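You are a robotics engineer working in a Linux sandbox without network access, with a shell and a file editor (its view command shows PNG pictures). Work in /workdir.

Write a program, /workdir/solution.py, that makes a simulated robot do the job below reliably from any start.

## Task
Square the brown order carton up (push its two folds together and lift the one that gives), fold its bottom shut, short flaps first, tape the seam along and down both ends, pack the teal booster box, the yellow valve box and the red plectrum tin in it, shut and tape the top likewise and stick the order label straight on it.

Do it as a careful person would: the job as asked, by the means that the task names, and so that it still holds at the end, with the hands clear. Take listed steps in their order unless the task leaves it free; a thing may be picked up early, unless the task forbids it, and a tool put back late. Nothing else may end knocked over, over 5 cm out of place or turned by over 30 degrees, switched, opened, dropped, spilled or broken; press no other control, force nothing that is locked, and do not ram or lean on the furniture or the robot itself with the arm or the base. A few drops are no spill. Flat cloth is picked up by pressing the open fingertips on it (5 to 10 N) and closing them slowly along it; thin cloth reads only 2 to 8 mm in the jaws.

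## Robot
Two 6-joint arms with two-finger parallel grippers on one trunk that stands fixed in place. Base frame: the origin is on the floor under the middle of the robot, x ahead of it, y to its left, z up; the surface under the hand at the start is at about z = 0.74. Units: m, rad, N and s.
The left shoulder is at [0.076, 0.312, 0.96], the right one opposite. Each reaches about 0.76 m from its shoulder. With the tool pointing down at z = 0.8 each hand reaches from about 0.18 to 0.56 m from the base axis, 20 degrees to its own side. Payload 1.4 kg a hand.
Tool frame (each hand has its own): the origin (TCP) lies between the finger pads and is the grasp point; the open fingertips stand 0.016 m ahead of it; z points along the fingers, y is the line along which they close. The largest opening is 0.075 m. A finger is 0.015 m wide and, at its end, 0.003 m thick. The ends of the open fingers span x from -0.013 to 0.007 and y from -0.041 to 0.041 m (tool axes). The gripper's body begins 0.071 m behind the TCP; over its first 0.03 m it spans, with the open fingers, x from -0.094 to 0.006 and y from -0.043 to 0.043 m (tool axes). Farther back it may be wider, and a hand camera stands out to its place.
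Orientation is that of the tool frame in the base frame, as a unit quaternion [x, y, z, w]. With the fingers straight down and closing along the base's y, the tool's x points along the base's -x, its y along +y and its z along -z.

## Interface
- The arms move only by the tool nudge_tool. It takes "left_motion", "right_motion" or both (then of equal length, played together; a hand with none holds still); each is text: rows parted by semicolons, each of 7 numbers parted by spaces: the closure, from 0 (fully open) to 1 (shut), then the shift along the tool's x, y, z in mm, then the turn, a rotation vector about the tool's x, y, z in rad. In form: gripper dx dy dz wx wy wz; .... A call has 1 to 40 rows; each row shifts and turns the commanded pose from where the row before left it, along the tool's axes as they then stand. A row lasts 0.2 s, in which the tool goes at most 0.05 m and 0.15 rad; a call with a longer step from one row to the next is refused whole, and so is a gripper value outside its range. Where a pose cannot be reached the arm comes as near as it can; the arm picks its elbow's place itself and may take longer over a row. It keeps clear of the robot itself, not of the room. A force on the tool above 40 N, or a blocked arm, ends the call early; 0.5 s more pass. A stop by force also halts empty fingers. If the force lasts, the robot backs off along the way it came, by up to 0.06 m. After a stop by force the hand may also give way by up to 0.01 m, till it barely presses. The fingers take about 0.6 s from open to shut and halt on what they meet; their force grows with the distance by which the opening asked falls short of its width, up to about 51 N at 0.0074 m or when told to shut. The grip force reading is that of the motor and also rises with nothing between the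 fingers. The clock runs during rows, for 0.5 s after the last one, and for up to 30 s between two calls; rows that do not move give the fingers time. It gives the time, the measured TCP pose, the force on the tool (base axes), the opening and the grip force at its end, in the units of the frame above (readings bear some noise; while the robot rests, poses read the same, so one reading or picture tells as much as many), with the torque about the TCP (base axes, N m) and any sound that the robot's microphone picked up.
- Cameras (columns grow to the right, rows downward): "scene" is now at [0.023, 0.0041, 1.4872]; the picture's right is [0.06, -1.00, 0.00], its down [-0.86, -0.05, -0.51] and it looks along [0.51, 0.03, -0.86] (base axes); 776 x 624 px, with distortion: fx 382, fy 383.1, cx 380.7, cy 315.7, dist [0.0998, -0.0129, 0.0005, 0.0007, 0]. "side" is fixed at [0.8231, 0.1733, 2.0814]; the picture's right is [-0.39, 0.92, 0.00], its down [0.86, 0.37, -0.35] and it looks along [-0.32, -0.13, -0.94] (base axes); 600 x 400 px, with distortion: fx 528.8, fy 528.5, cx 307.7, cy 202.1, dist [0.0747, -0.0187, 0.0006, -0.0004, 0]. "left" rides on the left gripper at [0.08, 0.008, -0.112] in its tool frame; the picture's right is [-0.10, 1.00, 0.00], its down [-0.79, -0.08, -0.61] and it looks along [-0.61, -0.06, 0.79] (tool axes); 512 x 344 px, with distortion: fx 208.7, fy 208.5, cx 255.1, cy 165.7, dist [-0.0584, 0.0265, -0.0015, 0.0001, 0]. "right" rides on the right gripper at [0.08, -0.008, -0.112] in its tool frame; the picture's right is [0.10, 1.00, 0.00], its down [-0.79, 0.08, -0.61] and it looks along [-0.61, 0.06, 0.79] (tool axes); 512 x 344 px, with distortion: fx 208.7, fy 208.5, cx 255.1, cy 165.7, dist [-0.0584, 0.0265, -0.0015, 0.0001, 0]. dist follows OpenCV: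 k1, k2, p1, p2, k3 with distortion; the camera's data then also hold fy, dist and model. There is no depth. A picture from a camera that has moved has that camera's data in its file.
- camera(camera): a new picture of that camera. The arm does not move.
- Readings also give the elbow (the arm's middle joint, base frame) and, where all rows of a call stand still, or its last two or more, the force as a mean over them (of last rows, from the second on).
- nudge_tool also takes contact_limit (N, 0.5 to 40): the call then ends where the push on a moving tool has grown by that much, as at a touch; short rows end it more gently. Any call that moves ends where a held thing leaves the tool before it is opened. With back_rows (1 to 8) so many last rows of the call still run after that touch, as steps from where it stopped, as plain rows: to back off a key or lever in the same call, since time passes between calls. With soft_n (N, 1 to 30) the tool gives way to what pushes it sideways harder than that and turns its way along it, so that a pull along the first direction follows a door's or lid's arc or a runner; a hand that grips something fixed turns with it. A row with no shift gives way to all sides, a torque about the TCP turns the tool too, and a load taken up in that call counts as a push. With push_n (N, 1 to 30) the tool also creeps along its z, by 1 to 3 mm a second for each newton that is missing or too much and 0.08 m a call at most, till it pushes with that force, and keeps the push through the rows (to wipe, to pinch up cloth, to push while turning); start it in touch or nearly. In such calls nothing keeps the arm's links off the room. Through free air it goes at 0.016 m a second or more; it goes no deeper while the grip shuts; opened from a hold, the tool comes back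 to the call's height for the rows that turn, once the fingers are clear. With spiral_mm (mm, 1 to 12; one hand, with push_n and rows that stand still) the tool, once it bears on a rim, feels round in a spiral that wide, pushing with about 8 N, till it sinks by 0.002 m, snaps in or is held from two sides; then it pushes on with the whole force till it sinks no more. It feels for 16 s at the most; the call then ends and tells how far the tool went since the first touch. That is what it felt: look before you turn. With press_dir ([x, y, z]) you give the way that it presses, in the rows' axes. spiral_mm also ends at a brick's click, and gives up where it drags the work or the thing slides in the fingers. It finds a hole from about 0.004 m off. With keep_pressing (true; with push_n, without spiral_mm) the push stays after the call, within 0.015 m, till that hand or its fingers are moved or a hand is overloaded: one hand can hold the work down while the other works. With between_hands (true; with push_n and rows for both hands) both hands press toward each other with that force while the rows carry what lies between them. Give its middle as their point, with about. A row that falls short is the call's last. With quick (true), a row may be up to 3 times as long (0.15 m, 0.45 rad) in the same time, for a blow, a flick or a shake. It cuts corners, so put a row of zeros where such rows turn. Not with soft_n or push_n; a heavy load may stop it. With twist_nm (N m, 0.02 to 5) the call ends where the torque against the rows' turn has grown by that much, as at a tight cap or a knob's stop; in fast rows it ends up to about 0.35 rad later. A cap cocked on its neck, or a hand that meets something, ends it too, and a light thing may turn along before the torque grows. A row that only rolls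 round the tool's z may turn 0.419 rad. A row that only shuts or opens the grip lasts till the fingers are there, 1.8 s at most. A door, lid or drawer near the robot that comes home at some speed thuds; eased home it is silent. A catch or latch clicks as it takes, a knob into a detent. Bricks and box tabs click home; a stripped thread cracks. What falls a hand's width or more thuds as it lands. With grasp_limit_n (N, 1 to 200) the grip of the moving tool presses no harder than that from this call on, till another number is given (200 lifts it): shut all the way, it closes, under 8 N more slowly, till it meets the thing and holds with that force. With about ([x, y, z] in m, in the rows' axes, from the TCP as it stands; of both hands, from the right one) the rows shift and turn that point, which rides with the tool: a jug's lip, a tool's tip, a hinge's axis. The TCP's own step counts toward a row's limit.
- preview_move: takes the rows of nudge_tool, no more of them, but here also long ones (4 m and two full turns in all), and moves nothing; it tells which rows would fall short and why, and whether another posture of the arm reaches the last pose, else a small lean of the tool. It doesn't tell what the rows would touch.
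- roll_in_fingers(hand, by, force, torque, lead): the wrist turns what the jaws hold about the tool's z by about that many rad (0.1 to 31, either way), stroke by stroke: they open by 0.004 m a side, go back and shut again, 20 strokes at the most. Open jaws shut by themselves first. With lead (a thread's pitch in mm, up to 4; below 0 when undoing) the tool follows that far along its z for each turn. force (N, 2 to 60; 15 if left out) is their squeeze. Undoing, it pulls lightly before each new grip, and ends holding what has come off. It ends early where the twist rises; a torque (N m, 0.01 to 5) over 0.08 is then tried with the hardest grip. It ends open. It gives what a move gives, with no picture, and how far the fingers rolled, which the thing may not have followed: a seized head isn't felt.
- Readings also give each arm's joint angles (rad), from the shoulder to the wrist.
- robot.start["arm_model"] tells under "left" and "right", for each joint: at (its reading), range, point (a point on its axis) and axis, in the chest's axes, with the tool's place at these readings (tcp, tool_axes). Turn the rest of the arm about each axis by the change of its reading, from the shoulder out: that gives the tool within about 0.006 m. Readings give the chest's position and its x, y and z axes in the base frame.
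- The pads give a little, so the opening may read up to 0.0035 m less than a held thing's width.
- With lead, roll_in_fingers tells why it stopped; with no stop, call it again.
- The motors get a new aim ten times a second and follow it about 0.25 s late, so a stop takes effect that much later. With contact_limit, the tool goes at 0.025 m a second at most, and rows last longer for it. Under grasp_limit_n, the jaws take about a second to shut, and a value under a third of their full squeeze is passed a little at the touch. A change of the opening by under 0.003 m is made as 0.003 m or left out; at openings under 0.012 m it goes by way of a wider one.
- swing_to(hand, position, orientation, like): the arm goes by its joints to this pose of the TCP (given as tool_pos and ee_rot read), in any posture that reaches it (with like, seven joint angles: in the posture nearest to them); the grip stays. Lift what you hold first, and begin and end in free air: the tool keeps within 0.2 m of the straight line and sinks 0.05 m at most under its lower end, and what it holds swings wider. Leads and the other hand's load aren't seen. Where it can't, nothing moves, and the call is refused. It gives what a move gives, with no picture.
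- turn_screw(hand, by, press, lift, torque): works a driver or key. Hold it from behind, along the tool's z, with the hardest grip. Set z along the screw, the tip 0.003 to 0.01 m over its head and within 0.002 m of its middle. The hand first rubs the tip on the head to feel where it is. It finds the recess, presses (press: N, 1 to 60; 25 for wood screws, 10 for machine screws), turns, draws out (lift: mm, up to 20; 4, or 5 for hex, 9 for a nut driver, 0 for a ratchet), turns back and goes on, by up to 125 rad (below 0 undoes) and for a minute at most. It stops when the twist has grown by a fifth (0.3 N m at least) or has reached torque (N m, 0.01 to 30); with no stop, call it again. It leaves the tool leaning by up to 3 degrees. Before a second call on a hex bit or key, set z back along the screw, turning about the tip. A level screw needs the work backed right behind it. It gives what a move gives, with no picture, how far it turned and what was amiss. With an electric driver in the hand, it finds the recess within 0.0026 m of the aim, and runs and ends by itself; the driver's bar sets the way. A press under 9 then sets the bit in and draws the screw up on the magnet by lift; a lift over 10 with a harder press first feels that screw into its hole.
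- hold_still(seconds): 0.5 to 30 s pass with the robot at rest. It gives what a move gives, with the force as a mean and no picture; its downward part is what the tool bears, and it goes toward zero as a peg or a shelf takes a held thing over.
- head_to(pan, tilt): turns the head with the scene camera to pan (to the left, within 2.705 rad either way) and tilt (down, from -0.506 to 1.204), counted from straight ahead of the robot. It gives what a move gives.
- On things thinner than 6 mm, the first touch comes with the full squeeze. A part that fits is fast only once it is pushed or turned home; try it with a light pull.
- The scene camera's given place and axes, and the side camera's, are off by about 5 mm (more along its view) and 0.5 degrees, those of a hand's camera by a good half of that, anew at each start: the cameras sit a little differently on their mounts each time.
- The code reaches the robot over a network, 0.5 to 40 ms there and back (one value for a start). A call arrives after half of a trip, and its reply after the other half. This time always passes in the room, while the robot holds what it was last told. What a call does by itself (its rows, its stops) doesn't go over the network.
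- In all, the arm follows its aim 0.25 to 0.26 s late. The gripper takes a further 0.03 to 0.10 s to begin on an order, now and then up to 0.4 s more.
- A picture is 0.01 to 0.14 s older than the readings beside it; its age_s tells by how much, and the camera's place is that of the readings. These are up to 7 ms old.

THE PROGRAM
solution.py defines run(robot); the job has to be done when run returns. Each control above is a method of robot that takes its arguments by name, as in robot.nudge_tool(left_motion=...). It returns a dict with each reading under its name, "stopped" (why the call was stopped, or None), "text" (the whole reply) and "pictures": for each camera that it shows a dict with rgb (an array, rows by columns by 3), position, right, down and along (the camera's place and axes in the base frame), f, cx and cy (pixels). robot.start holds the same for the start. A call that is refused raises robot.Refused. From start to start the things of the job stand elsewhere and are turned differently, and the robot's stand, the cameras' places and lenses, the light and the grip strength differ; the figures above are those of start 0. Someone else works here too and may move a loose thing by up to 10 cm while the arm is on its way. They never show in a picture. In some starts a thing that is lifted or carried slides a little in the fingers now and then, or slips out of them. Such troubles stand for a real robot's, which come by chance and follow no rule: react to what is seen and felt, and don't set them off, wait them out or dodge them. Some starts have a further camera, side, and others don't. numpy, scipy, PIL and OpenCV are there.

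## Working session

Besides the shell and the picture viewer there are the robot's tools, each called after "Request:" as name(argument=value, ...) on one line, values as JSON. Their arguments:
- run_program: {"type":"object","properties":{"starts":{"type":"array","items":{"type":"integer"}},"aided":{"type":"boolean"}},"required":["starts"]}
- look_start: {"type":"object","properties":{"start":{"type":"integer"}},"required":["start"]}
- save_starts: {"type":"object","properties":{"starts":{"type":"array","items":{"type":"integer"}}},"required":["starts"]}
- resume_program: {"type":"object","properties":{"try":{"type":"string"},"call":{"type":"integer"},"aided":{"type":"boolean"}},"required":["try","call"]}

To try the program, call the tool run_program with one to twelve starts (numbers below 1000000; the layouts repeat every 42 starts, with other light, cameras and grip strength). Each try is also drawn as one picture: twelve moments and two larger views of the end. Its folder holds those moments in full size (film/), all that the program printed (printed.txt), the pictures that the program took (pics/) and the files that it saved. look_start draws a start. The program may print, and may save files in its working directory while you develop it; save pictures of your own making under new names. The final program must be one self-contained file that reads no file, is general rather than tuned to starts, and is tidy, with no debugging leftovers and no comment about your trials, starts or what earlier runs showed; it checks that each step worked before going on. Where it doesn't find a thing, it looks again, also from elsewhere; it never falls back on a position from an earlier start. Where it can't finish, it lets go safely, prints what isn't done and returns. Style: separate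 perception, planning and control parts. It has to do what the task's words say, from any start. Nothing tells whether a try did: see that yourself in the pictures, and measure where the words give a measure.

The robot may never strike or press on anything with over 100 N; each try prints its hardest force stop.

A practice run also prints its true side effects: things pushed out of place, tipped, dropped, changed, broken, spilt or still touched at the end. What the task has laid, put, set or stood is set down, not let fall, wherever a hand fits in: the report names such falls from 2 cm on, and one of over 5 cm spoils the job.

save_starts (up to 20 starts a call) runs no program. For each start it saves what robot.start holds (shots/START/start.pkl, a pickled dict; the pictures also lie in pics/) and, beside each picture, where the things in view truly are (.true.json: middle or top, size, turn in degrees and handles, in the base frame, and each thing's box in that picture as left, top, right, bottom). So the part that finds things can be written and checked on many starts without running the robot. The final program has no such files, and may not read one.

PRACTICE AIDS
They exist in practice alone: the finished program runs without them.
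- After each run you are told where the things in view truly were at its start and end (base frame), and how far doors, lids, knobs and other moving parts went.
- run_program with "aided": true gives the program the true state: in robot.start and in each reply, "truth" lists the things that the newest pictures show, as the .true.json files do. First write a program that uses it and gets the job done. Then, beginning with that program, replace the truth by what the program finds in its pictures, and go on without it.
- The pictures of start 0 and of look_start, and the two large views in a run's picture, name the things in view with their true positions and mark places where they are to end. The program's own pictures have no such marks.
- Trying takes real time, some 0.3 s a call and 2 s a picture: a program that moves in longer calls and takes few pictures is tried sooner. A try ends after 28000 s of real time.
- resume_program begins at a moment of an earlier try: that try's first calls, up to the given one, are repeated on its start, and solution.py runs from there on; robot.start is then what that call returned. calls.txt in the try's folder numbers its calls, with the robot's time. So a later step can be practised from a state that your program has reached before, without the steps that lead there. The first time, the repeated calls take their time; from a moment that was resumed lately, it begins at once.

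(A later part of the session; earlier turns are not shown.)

```bash
cd /workdir/dev; for f in e10 e13 e17 e19; do echo "#### $f"; cat $f.py; done; sed -n 1,200p lib1.py | head -120
```

```text
#### e10
L,W,H,FL,TH=.22,.15,.10,.075,.0035
def held(h,p,R,off,F):
    return bearing(h,pose(p-R@off,R),F,p)
def job(A,robot):
    def state(tag):
        T=show(A,tag); a,b=at(A.read('left'),eL),at(A.read('right'),eR); print('    tips',a,b,'D %.3f'%np.linalg.norm(a-b),'lean',[round(np.degrees(np.arcsin(A.read(h)[:3,2]@u))) for h in HANDS]); return T
    c,u=np.array([0.465,0.09,0.74]),heading(-90)
    P=lambda a,z: c+a*u+z*Z
    w=0.012; RL,RR=tool(u,30),tool(u,-30); A.closure['right']=1-w/0.075
    eL=NAIL-0.003*Y; eR=NAIL+(w/2+0.003)*Y; O=np.zeros(3)
    A.move(step=0.015,left=held('left',P(-0.12,0.02),RL,eL,O),right=held('right',P(0.272,0.035),RR,eR,O))
    A.move(step=0.01,left=held('left',P(-0.12,-0.005),RL,eL,O),right=held('right',P(0.272,0.001),RR,eR,O))
    A.move(step=0.008,left=held('left',P(-0.11,0),RL,eL,4*u-4*Z),right=held('right',P(0.26,0.003),RR,eR,-4*u))
    state('touch')
    def arc(th,F):
        t=np.radians(th); p=P(0.11+W*np.cos(t),TH+W*np.sin(t)); d=unit(p-P(-0.11,TH))
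        return held('left',P(-0.11,0),RL,eL,F*(d@u)*u-4*Z),held('right',p,RR,eR,-F*d)
    for th,F in ((2,10),(12,16),(14,22),(25,20),(35,15),(50,12),(65,10),(80,8),(95,7)):
        l,r=arc(th,F); A.move(step=0.008,left=l,right=r); state('%d %d'%(th,F))
    A.move(step=0.015,left=held('left',P(-0.115,0),RL,eL,-3*Z),right=held('right',P(0.25,0.14),RR,eR,O)); state('free')
    robot.hold_still(seconds=5); state('free')
#### e13
def job(A,robot):
    state=lambda tag: cstate(A,tag)
    c,u=np.array([0.463,0.086,0.74]),heading(-90)
    P=lambda a,z: c+a*u+z*Z
    RL=tool(u,30); eL=NAIL-0.003*Y
    def corner(th,M,pre,w):
        t=np.radians(th); p=np.radians(max(55,th/2)); rad=np.cos(t)*u+np.sin(t)*Z; tan=-np.sin(t)*u+np.cos(t)*Z
        b=w*np.cos(p)/np.sin(t); R=tool(u,np.degrees(p)-90)
        G=pose(P(0.11,TH)+(W-b)*rad-TH*tan-R@(NAIL-w/2*Y),R)
        return bearing('right',G,M/(W-b/2)*tan-pre*Z)
    for w in (0.03,0.05):
        A.closure['right']=1-w/0.075; A.move(step=0.005,right=corner(90,0.4,2,w))
    A.move(step=0.01,left=held('left',P(-0.11,0.015),RL,eL,2*u))
    c=c+0.07*u
    A.move(step=0.01,left=held('left',P(-0.11,0.015),RL,eL,4*u),right=corner(90,0.4,0,w)); T=state('shift')
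    c,u=carton(T)
    A.move(step=0.01,right=corner(95,0.4,6,w))
    A.move(step=0.03,left=[held('left',P(-0.13,0.02),RL,eL),held('left',P(-0.27,0.2),RL,eL)]); state('left off')
    A.move(step=0.01,right=[corner(th,0.4,5,w) for th in (110,125,135)]); state('over')
    robot.hold_still(seconds=9)
    A.move(step=0.01,right=[shifted(corner(th,0.1,0,w),0.012*Z) for th in (125,110,95)]); state('back')
    A.move(step=0.02,right=held('right',P(0.16,0.2),tool(u,-35),NAIL)); T=state('free')
    c,u=carton(T); v=np.cross(Z,u); C=c+(W/2+TH)*Z
    A.closure.update(left=0,right=0)
    edge=np.array([-0.013,0,TIP])
    def clasp(C,beta,gap,F):
        w=np.cos(np.radians(beta))*v-np.sin(np.radians(beta))*Z; out={}
        for h,m in (('left',u),('right',-u)):
            out[h]=held(h,C-(L/2+TH+gap)*m,clasp_tool(m,w,35),edge,F*m+(0.6*Z if F else 0))
        return out
    def chainmove(items,**kw): return A.move(left=[i['left'] for i in items],right=[i['right'] for i in items],**kw)
    b0=35
    print([[round(solve(h,g)[1],2) for h,g in clasp(C+dz*Z,b0+db,0,0).items()] for dz,db in ((0.12,0),(0,0),(0.09,0),(0.09,45),(0.09,90),(0.05,90))])
    A.swing(**clasp(C+0.10*Z,b0,0.04,0)); A.move(**clasp(C,b0,0.03,0)); state('ready')
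    A.move(step=0.01,**clasp(C,b0,0,7)); state('clasp')
    C2=np.array([0.42,0,0.91])
    A.move(step=0.015,**clasp(C+0.05*Z,b0,0,7)); state('lift')
    chainmove([clasp(C2,b0+d,0,7) for d in (15,30,45)],step=0.015,spin=0.08); state('45')
    chainmove([clasp(C2,b0+d,0,7) for d in (60,75,90)],step=0.015,spin=0.08); state('90')
    C2[2]=0.865
    A.move(step=0.01,**clasp(C2,b0+90,0,7)); state('down')
    A.move(step=0.01,**clasp(C2,b0+90,0.03,0)); state('open')
#### e17
def chain2(A,items,**kw): return A.move(left=[i['left'] for i in items],right=[i['right'] for i in items],**kw)
def job(A,robot):
    state=lambda tag: cstate(A,tag)
    x0,y0,yaw=.465,-.022,-88; x1,y1=.41,0; az=-90; psi=58
    def B(s,lift):
        R=turn(Z,yaw+(az-yaw)*s)@turn(X,-90*s)
        return pose([x0+(x1-x0)*s,y0+(y1-y0)*s,.74+np.abs(R[2])@[.114,.125,.0785]+lift],R)
    G=B(0,0)@flap_grip(-25,psi); G[2,3]-=0.012; v=B(0,0)[:3,1]
    A.closure['right']=0
    A.move(right=shifted(A.aim['right'],0.05*Z))
    A.swing(right=shifted(G,-0.07*v+0.06*Z)); A.move(right=[shifted(G,-0.06*v),G],step=0.015)
    A.closure['right']=1
    A.move(right=B(0,0)@flap_grip(-25,psi),step=0.004,rest=2); state('pinch')
    A.move(right=[B(s,0.015)@flap_grip(-25+15*s,psi) for s in np.linspace(0.1,1,10)],step=0.025,spin=0.1); state('turn')
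    G=B(1,-0.006)@flap_grip(-10,psi)
    A.move(right=G,step=0.008); T=state('down')
    A.grip(right=0.5); A.move(right=shifted(G,0.06*Z-0.05*Y),step=0.015); T=state('free')
    t=heading(T['C']['yaw']); n=np.cross(Z,t); C=np.array(T['C']['centre'])+0.0768*n; C[2]=0.9165; print(C)
    def press(phi,p,d=0.055,off=0):
        out={}; p=np.radians(p)
        for h,e in (('left',-1),('right',1)):
            f=np.radians(phi); along=np.cos(f)*Z-np.sin(f)*e*t; o=np.sin(f)*Z+np.cos(f)*e*t
            R=axes(-np.cos(p)*e*t-np.sin(p)*Z,x=e*t)
            out[h]=held(h,C+e*0.11*t+d*along+(TH+off)*o,R,NAIL,-3*o*(off==0))
        return out
    A.closure.update(left=0,right=0)
    P=press(0,50,off=0.03)
    A.swing(**{h:shifted(g,0.06*Z) for h,g in P.items()}); A.move(**P); A.settle(**P); state('ready')
    chain2(A,[press(*a) for a in ((0,50),(25,55))],step=0.008); state('25')
    chain2(A,[press(*a) for a in ((50,58),(75,60))],step=0.01); state('75')
    chain2(A,[press(100,62,d=0.045)],step=0.01); state('100')
    chain2(A,[press(125,65,d=0.04)],step=0.01); state('125'); robot.camera(camera='left'); robot.camera(camera='right')
    robot.hold_still(seconds=8)
    chain2(A,[press(90,60,off=0.02),press(50,55,off=0.05)],step=0.015); state('free')
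#### e19
def job(A,robot):
    state=lambda tag: cstate(A,tag)
    for h in HANDS: sync(A,h,A.pose(h))
    T=state('start'); C,t,n=standing(T); print(C)
    def press(phi,p,d=0.055,off=0,F=3):
        out={}
        for h,e in (('left',-1),('right',1)):
            along=cos(phi)*Z-sin(phi)*e*t; o=sin(phi)*Z+cos(phi)*e*t
            R=axes(-cos(p)*e*t-sin(p)*Z,x=e*t)
            out[h]=touch(C+e*0.11*t+d*along+(TH+off)*o,R,-F*o*(off==0))
        return out
    A.opening.update(left=.04,right=.04)
    P=press(0,50,off=0.03)
    A.swing(**{h:g.shifted(0.06*Z) for h,g in P.items()}); A.move(**P); state('ready')
    A.both([press(*a) for a in ((0,50),(25,55))],step=0.008); state('25')
    A.both([press(*a) for a in ((50,58),(75,60))],step=0.01); state('75')
    A.both([press(100,62,d=0.05,F=5)],step=0.01); state('100')
    A.both([press(125,68,d=0.045,F=6)],step=0.01); state('125')
    A.both([press(140,72,d=0.045,F=6)],step=0.01); state('140'); robot.camera(camera='left')
    A.wait(8)
    A.both([press(90,65,d=0.045,off=0.005),press(90,60,off=0.04)],step=0.015); state('free')
    A.move(**{h:A.goal[h].shifted(0.06*Z+0.08*e*t) for h,e in (('left',-1),('right',1))}); state('away')
import pickle
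import numpy as np, cv2
from scipy.spatial.transform import Rotation
np.set_printoptions(precision=3, suppress=True, linewidth=200)
X,Y,Z=np.eye(3)
HANDS=('left','right')
def unit(v):
    v=np.asarray(v,float); return v/np.linalg.norm(v)
def turn(axis,deg): return Rotation.from_rotvec(unit(axis)*np.radians(deg)).as_matrix()
def heading(deg): return np.array([np.cos(np.radians(deg)),np.sin(np.radians(deg)),0.0])
def axes(z,x=None,y=None):
    z=unit(z)
    if x is None: x=np.cross(y,z)
    x=unit(np.asarray(x,float)-z*(np.asarray(x,float)@z))
    return np.column_stack([x,np.cross(z,x),z])
def pose(p,R=np.eye(3)):
    T=np.eye(4); T[:3,:3]=R; T[:3,3]=p; return T
def inv(T): return pose(-T[:3,:3].T@T[:3,3],T[:3,:3].T)
def at(T,p): return np.asarray(p,float)@T[:3,:3].T+T[:3,3]
def shifted(T,d): return pose(T[:3,3]+d,T[:3,:3])
def rotvec(R): return Rotation.from_matrix(R).as_rotvec()
def blend(A,B,f):
    return pose(A[:3,3]+f*(B[:3,3]-A[:3,3]),A[:3,:3]@Rotation.from_rotvec(f*rotvec(A[:3,:3].T@B[:3,:3])).as_matrix())
DOWN=axes(-Z,x=-X)
TIP=0.016
def tip_pose(p,R): return pose(np.asarray(p)-TIP*R[:,2],R)
LOW=np.array([-2.583,-1.536,0.035,-1.536,0.035,-2.059]); HIGH=np.array([3.019,2.059,3.054,1.536,3.107,2.059])
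def side(h): return 1 if h=='right' else -1
def solve(h,T):
    s=side(h); p=T[:3,3]; x,z=T[:3,0],T[:3,2]
    rel=p-0.1663*z-0.044*x-np.array([0.06,-0.3*s,0.9601]); az=np.arctan2(rel[1],rel[0])
    e=np.array([np.cos(az),np.sin(az),0]); n=np.array([-e[1],e[0],0])
    yaw=np.arcsin(np.clip(z@n,-1,1)); pitch=np.arctan2(-z[2],z@e)
    d=e*np.cos(pitch)-Z*np.sin(pitch); x0=np.cross(n,d); roll=np.arctan2(x@np.cross(z,x0),x@x0)
    r=np.hypot(rel[0],rel[1])-0.02-0.074*np.cos(pitch); up=rel[2]+0.074*np.sin(pitch)
    a,b=0.264,0.25224; D=np.hypot(r,up); Dc=np.clip(D,0.02,a+b-1e-6)
    q2=np.arctan2(r,up)-np.arccos(np.clip((a*a+Dc*Dc-b*b)/(2*a*Dc),-1,1))
    q3=np.pi-np.arccos(np.clip((a*a+b*b-Dc*Dc)/(2*a*b),-1,1))+0.24018
    q=np.array([s*az,q2,q3,pitch-q2-q3+np.pi/2,np.pi/2-s*yaw,s*roll])
    return q,min((q-LOW).min(),(HIGH-q).min(),(a+b-D-0.005)*8)
def chain(h,q):
    s=side(h); az=s*q[0]; e=np.array([np.cos(az),np.sin(az),0]); n=np.array([-e[1],e[0],0])
    B=np.array([0.06,-0.3*s,0.9601]); S=B+0.02*e
    dirn=lambda a: e*np.cos(a)-Z*np.sin(a)
    E=S+0.264*dirn(q[1]-np.pi/2); F=E+0.25224*dirn(q[1]+q[2]-np.pi/2-0.24018)
    d=dirn(q[1]+q[2]+q[3]-np.pi/2); W=F+0.074*d; yaw=-s*(q[4]-np.pi/2)
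    z=d*np.cos(yaw)+n*np.sin(yaw); x0=np.cross(n,d); x=x0*np.cos(s*q[5])+np.cross(z,x0)*np.sin(s*q[5])
    T=pose(W+0.1663*z+0.044*x,np.column_stack([x,np.cross(z,x),z]))
    return T,np.array([B,S,E,F,W,W]),np.array([s*Z,n,n,n,s*x0,s*z])
def forward(h,q): return chain(h,q)[0]
def jacobian(h,q,point=None):
    T,P,A=chain(h,q); p=T[:3,3] if point is None else point
    return np.vstack([np.cross(A,p-P).T,A.T])
class Arms:
    def __init__(s,robot):
        s.robot=robot; s.state=robot.start; s.log=[]
        s.aim={h:s.read(h) for h in HANDS}
        s.closure={h:(1.0 if s.state[h+'_grasp_force']>10 else 1-s.state[h+'_width']/0.075) for h in HANDS}
        s.closure={h:float(np.clip(v,0,1)) for h,v in s.closure.items()}
    def read(s,h): return pose(s.state[h+'_tool_pos'],Rotation.from_quat(s.state[h+'_ee_rot']).as_matrix())
    def joints(s,h): return np.delete(s.state[h+'_joint angles'],2)
    def force(s,h): return np.array(s.state[h+'_wrist_force'])
    def width(s,h): return s.state[h+'_width']
    def note(s,tag):
        s.log.append(dict(tag=tag,closure=dict(s.closure),aim={h:s.aim[h].copy() for h in HANDS},state={k:v for k,v in s.state.items() if k not in('pictures','text')}))
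    def play(s,paths,**opt):
        n=len(next(iter(paths.values())))
        for i in range(0,n,40):
            arg={}; part={h:[s.aim[h]]+list(p[i:i+40]) for h,p in paths.items()}
            for h,p in part.items():
                rows=[]
                for A,B in zip(p,p[1:]):
                    D=inv(A)@B; rows.append(' '.join('%.5f'%v for v in (s.closure[h],*(D[:3,3]*1000),*rotvec(D[:3,:3]))))
                arg[h+'_motion']=';'.join(rows)
            s.state=s.robot.nudge_tool(**arg,**opt)
            why=s.state['stopped']; extra=s.state['text'].split('t: ')[0]
            if why or extra: print('  !',(why or extra)[:230])
            for h,p in part.items(): s.aim[h]=s.read(h) if why else p[-1]
            s.note('stop' if why else 'ok')
            if why: return False
        return True
    def move(s,step=0.03,spin=0.12,rest=0,**kw):
        goals={h:kw.pop(h) for h in HANDS if h in kw}
        goals={h:(g if isinstance(g,list) else [g]) for h,g in goals.items()}
        paths={h:[] for h in goals}; last={h:s.aim[h] for h in goals}
        for k in range(len(next(iter(goals.values())))):
            n=1
            for h in goals:
                D=inv(last[h])@goals[h][k]
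                n=max(n,int(np.ceil(np.linalg.norm(D[:3,3])/step)),int(np.ceil(np.linalg.norm(rotvec(D[:3,:3]))/spin)))
            for h in goals:
                paths[h]+=[blend(last[h],goals[h][k],(i+1)/n) for i in range(n)]; last[h]=goals[h][k]
        for h in goals:
            m=min(solve(h,T)[1] for T in paths[h])
            if m<0: print('  ! out of reach',h,round(m,3),solve(h,min(paths[h],key=lambda T:solve(h,T)[1]))[0])
            paths[h]+=[paths[h][-1]]*rest
        return s.play(paths,**kw)
    def swing(s,step=0.04,**goals):
        qs={h:(solve(h,s.aim[h])[0],solve(h,g)[0]) for h,g in goals.items()}
        n=max(2,int(max(np.abs(b-a).max() for a,b in qs.values())/0.1)+1)
        return s.move(step=step,spin=0.14,**{h:[forward(h,a+(b-a)*(i+1)/n) for i in range(n-1)]+[goals[h]] for h,(a,b) in qs.items()})
    def grip(s,rest=1,**kw):
        c={h:kw.pop(h) for h in HANDS if h in kw}; s.closure.update(c)
        return s.play({h:[s.aim[h]]*rest for h in c},**kw)
    def settle(s,tries=3,tol=0.002,**goals):
        for i in range(tries):
            new={}
            for h,G in goals.items():
                M=s.read(h); e=G[:3,3]-M[:3,3]; w=rotvec(G[:3,:3]@M[:3,:3].T)
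                if np.linalg.norm(e)>tol or np.linalg.norm(w)>0.02:
                    new[h]=pose(s.aim[h][:3,3]+0.8*e,Rotation.from_rotvec(0.8*w).as_matrix()@s.aim[h][:3,:3])
            if not new: break
            s.move(**new)
    def err(s,h,G):
        M=s.read(h); return (M[:3,3]-G[:3,3])*1000,np.degrees(rotvec(M[:3,:3]@G[:3,:3].T))
    def save(s): pickle.dump(s.log,open('log.pkl','wb'))
def truth(rep): return {t['name'].replace('brown order carton','C'):t for t in rep['truth']}
def show(A,tag='',cam='scene',what=('C',)):
    r=A.robot.camera(camera=cam); T=truth(r); r=A.state
    out=[tag,'t',r['t']]
```

```bash
cd /workdir/dev; for f in e27 e28 e29 e30 e31 e35 e36 e38 e39; do echo "#### $f"; cat $f.py; done; cat ../tmp/body.py
```

```text
#### e27
def job(A,robot):
    state=lambda tag: cstate(A,tag)
    T=state('start'); C,t,n=standing(T)
    C1=np.array([.43,-.02,0]); a0=bearing(-t); g=flap_grip(-2,45)
    B=lambda f,lift=0: pose([*(C+f*(C1-C))[:2],.866+lift],turn(Z,a0+f*(150-a0))@turn(X,-90))
    G=B(0)@g
    A.opening.update(left=.04)
    A.swing(left=shifted(G,0.07*Z),right=pose([.33,-.33,.98],axes([.5,0,-.86],x=-X)))
    A.move(left=G,step=0.015)
    A.jaws(left=0,rest=2)
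    A.move(left=[B(f,0.003)@g for f in np.linspace(0,1,8)]+[B(1)@g],step=0.02,spin=0.08)
    A.jaws(left=.04); A.move(left=A.goal['left'].shifted(0.06*Z)); T=state('free')
    C,t,n=standing(T); C[2]=.9175
    def press(phi,p,d=0.058,off=0,F=7):
        out={}
        for h,e,a in (('left',n,heading(-70)),('right',-n,n)):
            along=cos(phi)*Z-sin(phi)*e; o=sin(phi)*Z+cos(phi)*e
            R=axes(cos(p)*a-sin(p)*Z,x=-a)
            out[h]=touch(C+e*0.0768+d*along+(TH/2+.003+off)*o,R,-F*o*(off==0))
        return out
    P=press(0,45,off=0.03); A.opening.update(left=0)
    A.move(left=A.goal['left'].shifted(0.15*n))
    A.swing(**{h:g.shifted(0.04*Z) for h,g in P.items()}); A.move(**P)
    A.both([press(0,45,F=3),press(10,45,F=6)],step=0.008)
    for phi in (18,26,35,45,57,70):
        A.both([press(phi,45,d=.058-.006*phi/70,F=6.5+phi/25)],step=0.008)
        for h in HANDS: A.insist(h)
    state('70')
    A.both([press(90,47,d=0.045,F=9)],step=0.01); state('90')
    A.wait(9); A.relax()
    A.both([press(70,47,d=0.045,off=0.005),press(40,47,off=0.04)],step=0.015); T=state('free')
    C,t,n=standing(T); C[2]=.919; Tv=-t; N=np.cross(Z,Tv)
    R=axes(cos(60)*t-sin(60)*Z,x=-t); P=C+0.05*Tv
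    A.opening.update(left=.06,right=.06)
    G0=pose([0.402,-0.317,0.769]); nat=gun_grip(0.03,10,False); rev=gun_grip(0.035,15,True)
    A.move(left=A.goal['left'].shifted(0.05*Z),right=A.goal['right'].shifted(0.03*Z-0.05*n))
    A.swing(left=touch(P+0.07*Z,R),right=shifted(G0@nat,0.15*Z))
    A.move(left=[touch(P+0.035*Z,R,-4*Z),touch(P+0.015*Z,R,-10*Z),touch(P,R,-16*Z)],step=0.008); state('down')
    A.move(right=G0@nat,rest=1); A.jaws(right=0,rest=2); A.load['right']=(4,at(inv(nat),COM))
    A.move(right=shifted(G0@nat,0.04*Z),step=0.015)
    G1=pose(np.array([0.50,-0.30,0.769])-turn(Z,60)@ROLL,turn(Z,60))
    A.move(right=shifted(G1@nat,0.04*Z),step=0.02,spin=0.08); A.move(right=G1@nat,step=0.01); A.load['right']=(0,ZERO); A.move(right=G1@nat,rest=1)
    G1=A.pose('right')@inv(nat)
    A.jaws(right=.06); A.move(right=shifted(G1@nat,0.09*Z))
    G1=pose([*G1[:2,3],0.769],turn(Z,bearing(G1[:3,0])))
    A.swing(right=shifted(G1@rev,0.09*Z)); A.move(right=G1@rev,rest=1); print(solve('right',G1@rev))
    A.jaws(right=0,rest=2); A.load['right']=(4,at(inv(rev),COM))
    A.move(right=shifted(G1@rev,0.2*Z),step=0.02)
    rp=at(inv(rev),ROLLER)
    def gun(s,z,lam,Ft=0,Fz=0,lat=0): return Goal(gun_at(C+s*Tv+z*Z+lat*N,Tv,lam)@rev,Ft*Tv+Fz*Z,rp)
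    A.swing(right=gun(-.16,.0,20,lat=.12),step=0.025); gstate(A,'stage',rev,C,Tv)
    A.move(right=gun(-.155,-.05,3,lat=-.004),step=0.015,rest=1); gstate(A,'ready',rev,C,Tv)
#### e28
def job(A,robot):
    state=lambda tag: cstate(A,tag)
    T=state('start'); C,t,n=standing(T); C[2]=.9175
    out={'left':n,'right':-n}; aim={'left':heading(-92),'right':n}; SK=TH/2+.003
    def press(h,phi,d=None,off=0,F=0):
        d=d or .056-.008*phi/90
        p=15+phi/3; along,o=cos(phi)*Z-sin(phi)*out[h], sin(phi)*Z+cos(phi)*out[h]; a=aim[h]
        lag=max(0,phi-8)
        return touch(C+.0768*out[h]+d*along+(SK+off)*o,axes(cos(p)*a-sin(p)*Z,x=-a),-F*(sin(lag)*Z+cos(lag)*out[h]))
    def bend(h,other,stay):
        for phi in (10,20,30,42,55,70,85):
            F=min(6.5,phi/4)
            ok=A.strive(**{h:press(h,phi,F=F),**stay(F*cos(phi))}); state('%d %s'%(phi,ok))
    A.opening.update(left=0,right=.04)
    A.move(left=A.goal['left'].shifted(0.15*n))
    A.swing(left=press('left',0,.06,.04),right=press('right',0,.08,.04)); A.move(left=press('left',0,.018,.0),right=press('right',0,off=.003),step=.015)
    G=A.goal['left'].T
    bend('right','left',lambda f: dict(left=Goal(G,-f*n)))
    A.relax()
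    A.move(left=[press('left',0,.02,.01),press('left',0,off=.005)],right=Goal(press('right',90).T,-16*Z),step=.015); T=state('second')
    bend('left','right',lambda f: {})
    A.relax()
    A.move(**{h:Goal(press(h,90).T,-11*Z) for h in HANDS}); state('90')
    A.wait(10)
    A.both([{h:press(h,*a) for h in HANDS} for a in ((70,.05,.005),(40,.05,.04))],step=0.015); T=state('free')
#### e29
def job(A,robot):
    state=lambda tag: cstate(A,tag)
    T=state('start')
    C,t,n=standing(T); C[2]=.919; Tv=-t; N=np.cross(Z,Tv)
    R=axes(cos(60)*t-sin(60)*Z,x=-t); P=C+0.05*Tv
    A.opening.update(left=.065,right=.06)
    G0=pose([0.402,-0.317,0.769]); nat=gun_grip(0.03,10,False); rev=gun_grip(0.035,15,True)
    A.move(left=A.goal['left'].shifted(0.05*Z),right=A.goal['right'].shifted(0.03*Z-0.05*n))
    A.swing(left=touch(P+0.07*Z,R),right=shifted(G0@nat,0.15*Z))
    A.move(right=G0@nat,rest=1); A.jaws(right=0,rest=2); A.load['right']=(4,at(inv(nat),COM))
    A.move(right=shifted(G0@nat,0.04*Z),step=0.015)
    G1=pose(np.array([0.50,-0.30,0.769])-turn(Z,60)@ROLL,turn(Z,60))
    A.move(right=shifted(G1@nat,0.04*Z),step=0.02,spin=0.08); A.move(right=G1@nat,step=0.01); A.load['right']=(0,ZERO); A.move(right=G1@nat,rest=1)
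    G1=A.pose('right')@inv(nat)
    A.jaws(right=.06); A.move(right=shifted(G1@nat,0.09*Z))
    G1=pose([*G1[:2,3],0.769],turn(Z,bearing(G1[:3,0])))
    A.swing(right=shifted(G1@rev,0.09*Z)); A.move(right=G1@rev,rest=1); print(solve('right',G1@rev))
    A.jaws(right=0,rest=2); A.load['right']=(4,at(inv(rev),COM))
    A.move(right=shifted(G1@rev,0.2*Z),step=0.02)
    rp=at(inv(rev),ROLLER)
    def gun(s,z,lam,Ft=0,Fz=0,lat=0): return Goal(gun_at(C+s*Tv+z*Z+lat*N,Tv,lam)@rev,Ft*Tv+Fz*Z,rp)
    A.swing(right=gun(-.16,.0,20,lat=.12),step=0.025); gstate(A,'stage',rev,C,Tv)
    A.move(left=[touch(P+0.035*Z,R,-4*Z),touch(P+0.015*Z,R,-10*Z),touch(P,R,-16*Z)],step=0.008); state('down')
    A.move(right=gun(-.155,-.05,3,lat=-.004),step=0.015,rest=1); gstate(A,'ready',rev,C,Tv)
    for c in ('left','right','side'): robot.camera(camera=c)
#### e30
def job(A,robot):
    T=truth(robot.camera(camera='scene'))
    C,t,n=standing(T); C[2]=.919; Tv=-t; N=np.cross(Z,Tv)
    rev=gun_grip(0.035,15,True); rp=at(inv(rev),ROLLER); E=.1137; r=.012
    def gun(s,z,lam,Ft=0,Fz=0,lat=-.005): return Goal(gun_at(C+s*Tv+(z+.007)*Z+lat*N,Tv,lam)@rev,Ft*Tv+Fz*Z,rp)
    st=lambda tag: gstate(A,tag,rev,C,Tv)
    A.move(right=gun(-E-r,-.055,2,2),step=0.008); st('touch')
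    A.move(right=gun(-E-r,-.055,2,6),step=0.008,rest=1); st('press')
    A.move(right=[gun(-E-r,-.045,2,6,2),gun(-E-r,-.015,2,6,2)],step=0.008); st('up')
    s0=(A.tip('right',rp)-C)@Tv
    for z in (.008,.016,.024,.032):
        A.move(right=gun(-E-r,z,3,4,2),step=0.008,rest=1); st('rim %.3f'%z)
        if (A.tip('right',rp)-C)@Tv>s0+.006: break
    A.move(right=[gun(-E+.006,z,5,2,0),gun(-E+.008,r+.003,7,2,-5)],step=0.008); st('corner')
    A.move(right=gun(-.08,r,10,2,-6),step=0.008); st('top')
    A.move(right=gun(-.04,r,10,2,-6),step=0.008); st('top'); robot.camera(camera='left')
    a=heading(-80); R=axes(cos(40)*a-sin(40)*Z,x=-a); P=C-.062*N
    G=A.goal['left'].T
    A.move(left=[Goal(G,-8*Z),shifted(G,.025*Z)],step=0.01); st('left up')
    A.opening['left']=0
    A.move(left=[shifted(G,.03*Z-.1*N),touch(P+.03*Z-.02*N,R)]); A.move(left=[touch(P+.005*Z,R),touch(P,R,-12*Z)],step=0.01); st('left on')
    A.move(right=gun(.03,r,20,2,-6),step=0.008); st('top')
    A.move(right=gun(.08,r,32,2,-6),step=0.008,spin=.05); st('top')
    A.move(right=gun(.105,r,45,1,-4),step=0.008,spin=.05); st('top')
    A.move(right=[gun(E+r*sin(a),r*cos(a),46+a/15,-4*sin(a),-3*cos(a)-sin(a)) for a in (0,30,60,90)],step=0.008); st('corner')
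    A.move(right=gun(E+r,-.03,52,-5,-1),step=0.008); st('wall')
    A.move(right=gun(E+r,-.055,52,-5,-1),step=0.008); st('wall'); robot.camera(camera='side')
    for lam in (42,32,22):
        A.move(right=gun(E+r,-.055,lam,-4,0),step=0.008,spin=.05); st('cut %d'%lam)
    robot.camera(camera='side')
    A.move(right=gun(E+r+.025,-.055,25),step=0.008); st('off'); robot.camera(camera='side')
    A.move(right=gun(E+r+.025,.05,25),step=0.012); st('off'); robot.camera(camera='side')
#### e31
def job(A,robot):
    state=lambda tag: cstate(A,tag)
    T=truth(robot.camera(camera='scene'))
    C,t,n=standing(T); C[2]=.919; Tv=-t; N=np.cross(Z,Tv)
    rev=gun_grip(0.035,15,True)
    G1=pose(np.array([0.50,-0.30,0.769])-turn(Z,60)@ROLL,turn(Z,60))
    A.move(left=[Goal(A.goal['left'].T),shifted(A.goal['left'].T,.04*Z),shifted(A.goal['left'].T,.06*Z-.08*N)],step=.02)
    A.move(right=gun_at(C-.05*Tv+.06*Z+.1*N,Tv,25)@rev,step=.025)
    A.swing(right=shifted(G1@rev,0.15*Z),step=.025); A.move(right=shifted(G1@rev,0.02*Z),step=.02); A.move(right=G1@rev,step=.008)
    A.load['right']=(0,ZERO); A.move(right=G1@rev,rest=1); A.jaws(right=.06); A.move(right=shifted(G1@rev,0.1*Z)); A.opening['right']=0
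    T=state('parked'); print(T.get('red tape gun'))
    C,t,n=standing(T); Tv=-t; N=np.cross(Z,Tv)
    def clasp(s,z,F=0,gap=0,roll=0):
        out={}
        for h,m,a,p,e in (('left',N,-92,22,1),('right',-N,bearing(-N)-5,28,-1)):
            d=cos(p)*heading(a)-sin(p)*Z
            R=turn(d,e*roll)@axes(d,x=-heading(a))
            out[h]=touch(np.array([C[0],C[1],z])+s*Tv-(.0785+.003+gap)*m,R,F*m+.45*Z*(F>0))
        return out
    P=clasp(-.07,.832,gap=.025,roll=-25)
    A.swing(**{h:g.shifted(.12*Z) for h,g in P.items()}); A.move(**P); state('ready')
    A.both([clasp(-.07,.832,4.5,roll=-25)],step=.008,rest=1); state('clasp')
    for s,z in ((-.05,.88),(-.02,.93),(-.02,.96),(-.02,.98)):
        A.both([clasp(s,z,4.5,roll=-25)],step=.012,rest=1); T=state('%.2f'%z); print(T['C'])
    robot.camera(camera='side')
    A.both([clasp(-.02,.98,10,roll=-25),clasp(-.02,.98,10,roll=35)],step=.012,rest=1); T=state('rolled'); print(T['C']); robot.camera(camera='side')
    for s,z in ((-.01,.945),(.03,.91),(.055,.87),(.07,.83)):
        A.both([clasp(s,z,6,roll=35)],step=.012,rest=1); T=state('%.2f'%z)
    A.both([clasp(.07,.83,0,.025,roll=35)],step=.012); state('free'); robot.camera(camera='side')
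#### e35
def job(A,robot):
    def state(tag):
        T=cstate(A,tag); c=lambda k: np.array(T[k]['centre']) if k in T else None
        for w in ('front','back'):
            a,b=c('C' if w=='front' else 'C back wall'),c('C %s top flap'%w)
            if a is not None and b is not None: d=b-a; print('    theta %.0f'%(np.degrees(np.arctan2(-d@Tv,-d[2]))%360),a,'F',[push(A,h).round(1) for h in HANDS]); break
        return T
    T=truth(robot.camera(camera='scene'))
    C,t,n=standing(T); C[2]=0; Tv=-t; N=np.cross(Z,Tv)
    way=[(-.025,.822),(-.01,.87),(-.01,.90),(-.02,.93)]; down=[(-.02,.912),(.01,.895),(.035,.87),(.055,.845)]
    Rs={}
    for h,e in (('left',1),('right',-1)):
        m=e*N; best=[]
        for f in range(-15,31,3):
            for p in range(9,25,3):
                z=cos(p)*turn(Z,e*f)@m-sin(p)*Z; R=axes(z,x=Tv-.4*Z)
                qs=[solve(h,touch(C+s*Tv+zz*Z-.08*m,R).T) for s,zz in way+down]
                mg=min(q[1] for q in qs); best.append((np.degrees(np.arccos(z@m))+150*max(0,.2-mg),f,p,mg,qs[0][0],R))
        b=min(best,key=lambda b:b[0]); Rs[h]=b[-1]; print(h,b[:5])
    def clasp(s,z,F=0,gap=0):
        return {h:touch(C+z*Z+s*Tv-(.0795+gap)*e*N,Rs[h],F*e*N+.45*Z*(F>0)) for h,e in (('left',1),('right',-1))}
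    A.move(**{h:A.goal[h].shifted(.03*e*n) for h,e in (('left',1),('right',-1))})
    A.swing(**clasp(-.025,.85,gap=.035)); A.move(**clasp(*way[0],gap=.015)); state('ready')
    A.both([clasp(*way[0],4.5)],step=.008,rest=1); state('clasp')
    for s,z in way[1:]:
        A.both([clasp(s,z,4.5)],step=.008,rest=1); T=state('%.2f'%z)
    A.wait(1.5); state('hang')
    for s,z in down:
        A.both([clasp(s,z,4.5)],step=.008,rest=1); T=state('%.2f'%z)
    A.both([clasp(*down[-1],0,.025)],step=.012); state('free'); robot.camera(camera='side')
#### e36
def job(A,robot):
    A.move(**{h:A.goal[h].shifted(.05*e*Y) for h,e in (('left',1),('right',-1))})
    A.swing(right=pose([.3,-.3,.98],axes([.5,0,-.86],x=-X)),left=pose([.35,.33,.98],axes([.4,0,-.9],x=-X)))
    T0=truth(robot.camera(camera='scene')); T0.update(truth(robot.camera(camera='left')))
    h='left'
    def attitude(t,tilt,lean): 
        return turn(t,lean)@axes(sin(tilt)*t-cos(tilt)*Z,x=-t)
    for name,end,row,tilt0 in (('red plectrum tin',1,-1,25),('teal booster box',-1,1,0),('yellow valve box',-1,-1,0)):
        T=truth(robot.camera(camera='scene')); C,t,n=upright(T); it=T0[name]; l,w,ht=it['size']; print(name,C,bearing(t))
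        off=0 if end>0 else l/2-.015; depth=min(.022,ht-.005)-.016; lean=12*row
        lat=row*(.075-w/2-.016)
        def spot(tilt): return .11-l/2-.003 if end>0 else -.087+.08*cos(tilt)+.112*sin(tilt)
        tilt=next(a for a in range(tilt0,45) if solve(h,pose(C+spot(a)*t+lat*n+.80*Z,attitude(t,a,lean)))[1]>.06)
        c=np.array(it['centre']); best=[]
        for u in (heading(it['yaw']),-heading(it['yaw'])):
            for dt in range(-30,31,3):
                for ln in range(-21,22,3):
                    G=pose(c+off*u+(ht/2-depth)*Z,attitude(u,tilt+dt,ln)); m=min(solve(h,G)[1],solve(h,shifted(G,.06*Z))[1])
                    best.append((abs(dt)+abs(ln)*1.5+500*max(0,.1-m),dt,ln,u,G))
        _,dt,ln,u,G=min(best,key=lambda b:b[0]); print(' tilt',tilt,'pick',dt,ln,bearing(u))
        A.opening[h]=min(JAWS,w+.025)
        A.swing(left=shifted(G,.09*Z)); A.move(left=G,step=.02,rest=1); print(' miss',A.miss(h))
        A.jaws(left=0,rest=2); print(' width',A.width(h))
        held=inv(pose(G[:3,3],attitude(u,tilt+dt,0)))@pose(c,axes(Z,x=u))
        A.load[h]=(1,held[:3,3]); A.move(left=shifted(G,.07*Z),step=.015,rest=1); print(' F',push(A,h))
        corners=at(held,np.array([[a*l,b*w,d*ht] for a in (-.5,.5) for b in (-.5,.5) for d in (-.5,.5)]))
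        def over(s,y,z,tl,ln):
            for a in range(tl,60):
                R=attitude(t,a,ln); P=pose(C+s*t+y*n+(z-(corners@R.T)[:,2].min())*Z,R)
                if solve(h,P)[1]>.05: return P
        s=spot(tilt); s0=min(s,.035)
        way=[over(s0,0,.945,tilt,0),over(s0,0,.88,tilt,0),over(s0,lat*.3,.83,tilt,lean*.3),over(s,lat,.78,tilt,lean),over(s,lat,.749,tilt,lean)]
        top=shifted(G,(way[0][2,3]-G[2,3])*Z); top[:3,:3]=turn(np.cross(Z,G[:3,3]-shoulder(h)),-15)@top[:3,:3]
        A.move(left=top); A.swing(left=way[0]); A.move(left=way[1:3],step=.02); A.move(left=way[3:],step=.01,rest=1); print(' miss',A.miss(h),push(A,h))
        T=truth(robot.camera(camera='scene')); print(' carton',upright(T)[0],bearing(upright(T)[1]))
        A.load[h]=(0,ZERO); A.jaws(left=A.width(h)+.012,rest=2)
        A.move(left=way[-2::-1],step=.02); T=truth(robot.camera(camera='left')); T.update(truth(robot.camera(camera='scene')))
        C,t,n=upright(T)
        for k in T:
            if k.endswith(('box','tin')) and abs(T[k]['centre'][1])<.2: d=np.array(T[k]['centre'])-C; print('   ',k,round(d@t,3),round(d@n,3),d[2],T[k]['yaw']-bearing(t),T[k]['tilt'])
        A.swing(left=pose([.35,.33,.98],axes([.4,0,-.9],x=-X)))
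    cstate(A,'end')
#### e38
def job(A,robot):
    def st(tag,cams=('right','side')):
        T={}
        for c in cams: T.update(truth(robot.camera(camera=c)))
        l=T.get('order label',{}); f=T.get('label feeder',{})
        print(tag,A.state['t'],A.tip('right'),'w',A.width('right'),'F',push(A,'right').round(1),l.get('centre'),l.get('size'),l.get('yaw'),l.get('tilt'),f.get('centre'))
    E=np.array([.612,-.15,.815]); d=X
    def grip(p,b,F=ZERO): return touch(p,axes(cos(b)*d-sin(b)*Z,x=-Y),F)
    A.opening['right']=.04; tipp=E+.016*d
    G=grip(tipp,25); print(solve('right',G.T))
    A.swing(right=G.shifted(-.05*G.T[:3,2]+.03*Z),left=pose([.3,.4,1.0],axes([.4,0,-.9],x=-X)))
    A.move(right=[G.shifted(-.04*G.T[:3,2]),G],step=.012,rest=1); st('at')
    A.jaws(right=0,rest=2); st('shut')
    for dx,dz,b in ((.002,.015,30),(.008,.035,40),(.018,.06,45),(.03,.09,45),(.03,.13,35)):
        A.move(right=grip(tipp+dx*d+dz*Z,b),step=.006,rest=1); st('peel')
#### e39
def job(A,robot):
    def st(tag,cams=('right','scene')):
        T={}
        for c in cams: T.update(truth(robot.camera(camera=c)))
        l=T.get('order label',{}); f=T.get('C',{})
        print(tag,A.state['t'],A.tip('right'),'F',push(A,'right').round(1),l.get('centre'),l.get('size'),l.get('yaw'),l.get('tilt'),l.get('foot_top_z'),f.get('centre'))
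    d=X; top=.753; far=np.array([.54,-.03,top])
    def grip(p,b,F=ZERO): return touch(p,axes(cos(b)*d-sin(b)*Z,x=-Y),F)
    def arc(a,b,up=0): return grip(far-.097*cos(a)*d+(.097*sin(a)+up)*Z,b)
    A.move(right=[grip(np.array([.5,-.1,.94]),30),arc(42,30,.02)],rest=1); st('over')
    for a in (42,30,18,8,4):
        A.move(right=arc(a,30),step=.006,rest=1); st('arc %d'%a)
    R=axes(cos(38)*heading(-70)-sin(38)*Z,x=-heading(-70)); A.opening['left']=0
    P=far-.045*d
    A.swing(left=touch(P+.05*Z,R)); A.move(left=[touch(P+.01*Z,R),touch(P,R,-6*Z)],step=.01,rest=1); st('pressed')
    A.jaws(right=.012,rest=2); st('open')
    G=A.goal['right']
    for s in (.01,.02,.04):
        A.move(right=G.shifted(-s*d+s*.3*Z),step=.005,rest=1); st('back')
    A.move(right=G.shifted(-.08*d+.12*Z-.1*Y))
    A.move(left=[touch(far-s*d,R,-5*Z) for s in (.005,.11)],step=.012,rest=1); st('rubbed',('left','scene'))
    A.move(left=touch(P+.12*Z+.2*Y,R)); st('end',('left','scene'))
exec(open('/workdir/dev/core.py').read()+open('/workdir/dev/aid.py').read())
HAND_BALLS=np.array([[-.07,.022,-.085,.026],[-.07,-.022,-.085,.026],[-.02,.022,-.085,.026],[-.02,-.022,-.085,.026],[-.028,0,-.04,.026],[-.008,0,-.005,.012],[-.044,0,-.125,.033],[.08,0,-.112,.02],[.035,0,-.125,.012]])
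def balls(h,T):
    q,m=solve(h,T); T,P,Ax=chain(h,q); S,E,F,Wr=P[1:5]; d=unit(F-E); crank=E+turn(Ax[2],-76)@d*.06
    pts=[(S,.05),(S+(E-S)/3,.042),(S+(E-S)*2/3,.042),(E,.05),(crank,.05)]+[(crank+(F-crank)*f,.038) for f in(.25,.5,.75,1)]+[(Wr,.036),(Wr-side(h)*Ax[4]*.05,.038)]
    return np.vstack([[np.append(p,r) for p,r in pts],np.column_stack([at(T,HAND_BALLS[:,:3]),HAND_BALLS[:,3]])]),m
GUN_BALLS=np.array([[x,0,0,.016] for x in(-.05,-.02,.02,.06)]+[[.1295+.026*cos(a),.026+.026*sin(a),0,.031] for a in (0,90,180,270)]+[[.15,-.02,0,.029],[.19,-.02,0,.029]]+[[.2355,-.0335,z,.014] for z in(-.016,.016)])
def gballs(G): return np.column_stack([at(G,GUN_BALLS[:,:3]),GUN_BALLS[:,3]])
def gap(a,b): return (np.linalg.norm(a[:,None,:3]-b[None,:,:3],axis=2)-a[:,None,3]-b[None,:,3]).min()
def fixed(b):
    post=(np.hypot(b[:,0]+.03,b[:,1])-.02-b[:,3]).min(); b=b[2:]
    plate=(np.hypot(np.maximum(b[:,0]-.165,0),np.maximum(b[:,2]-.86,0))-b[:,3]).min()
    return min(post,plate,(b[:,2]-.74-b[:,3]).min())
```

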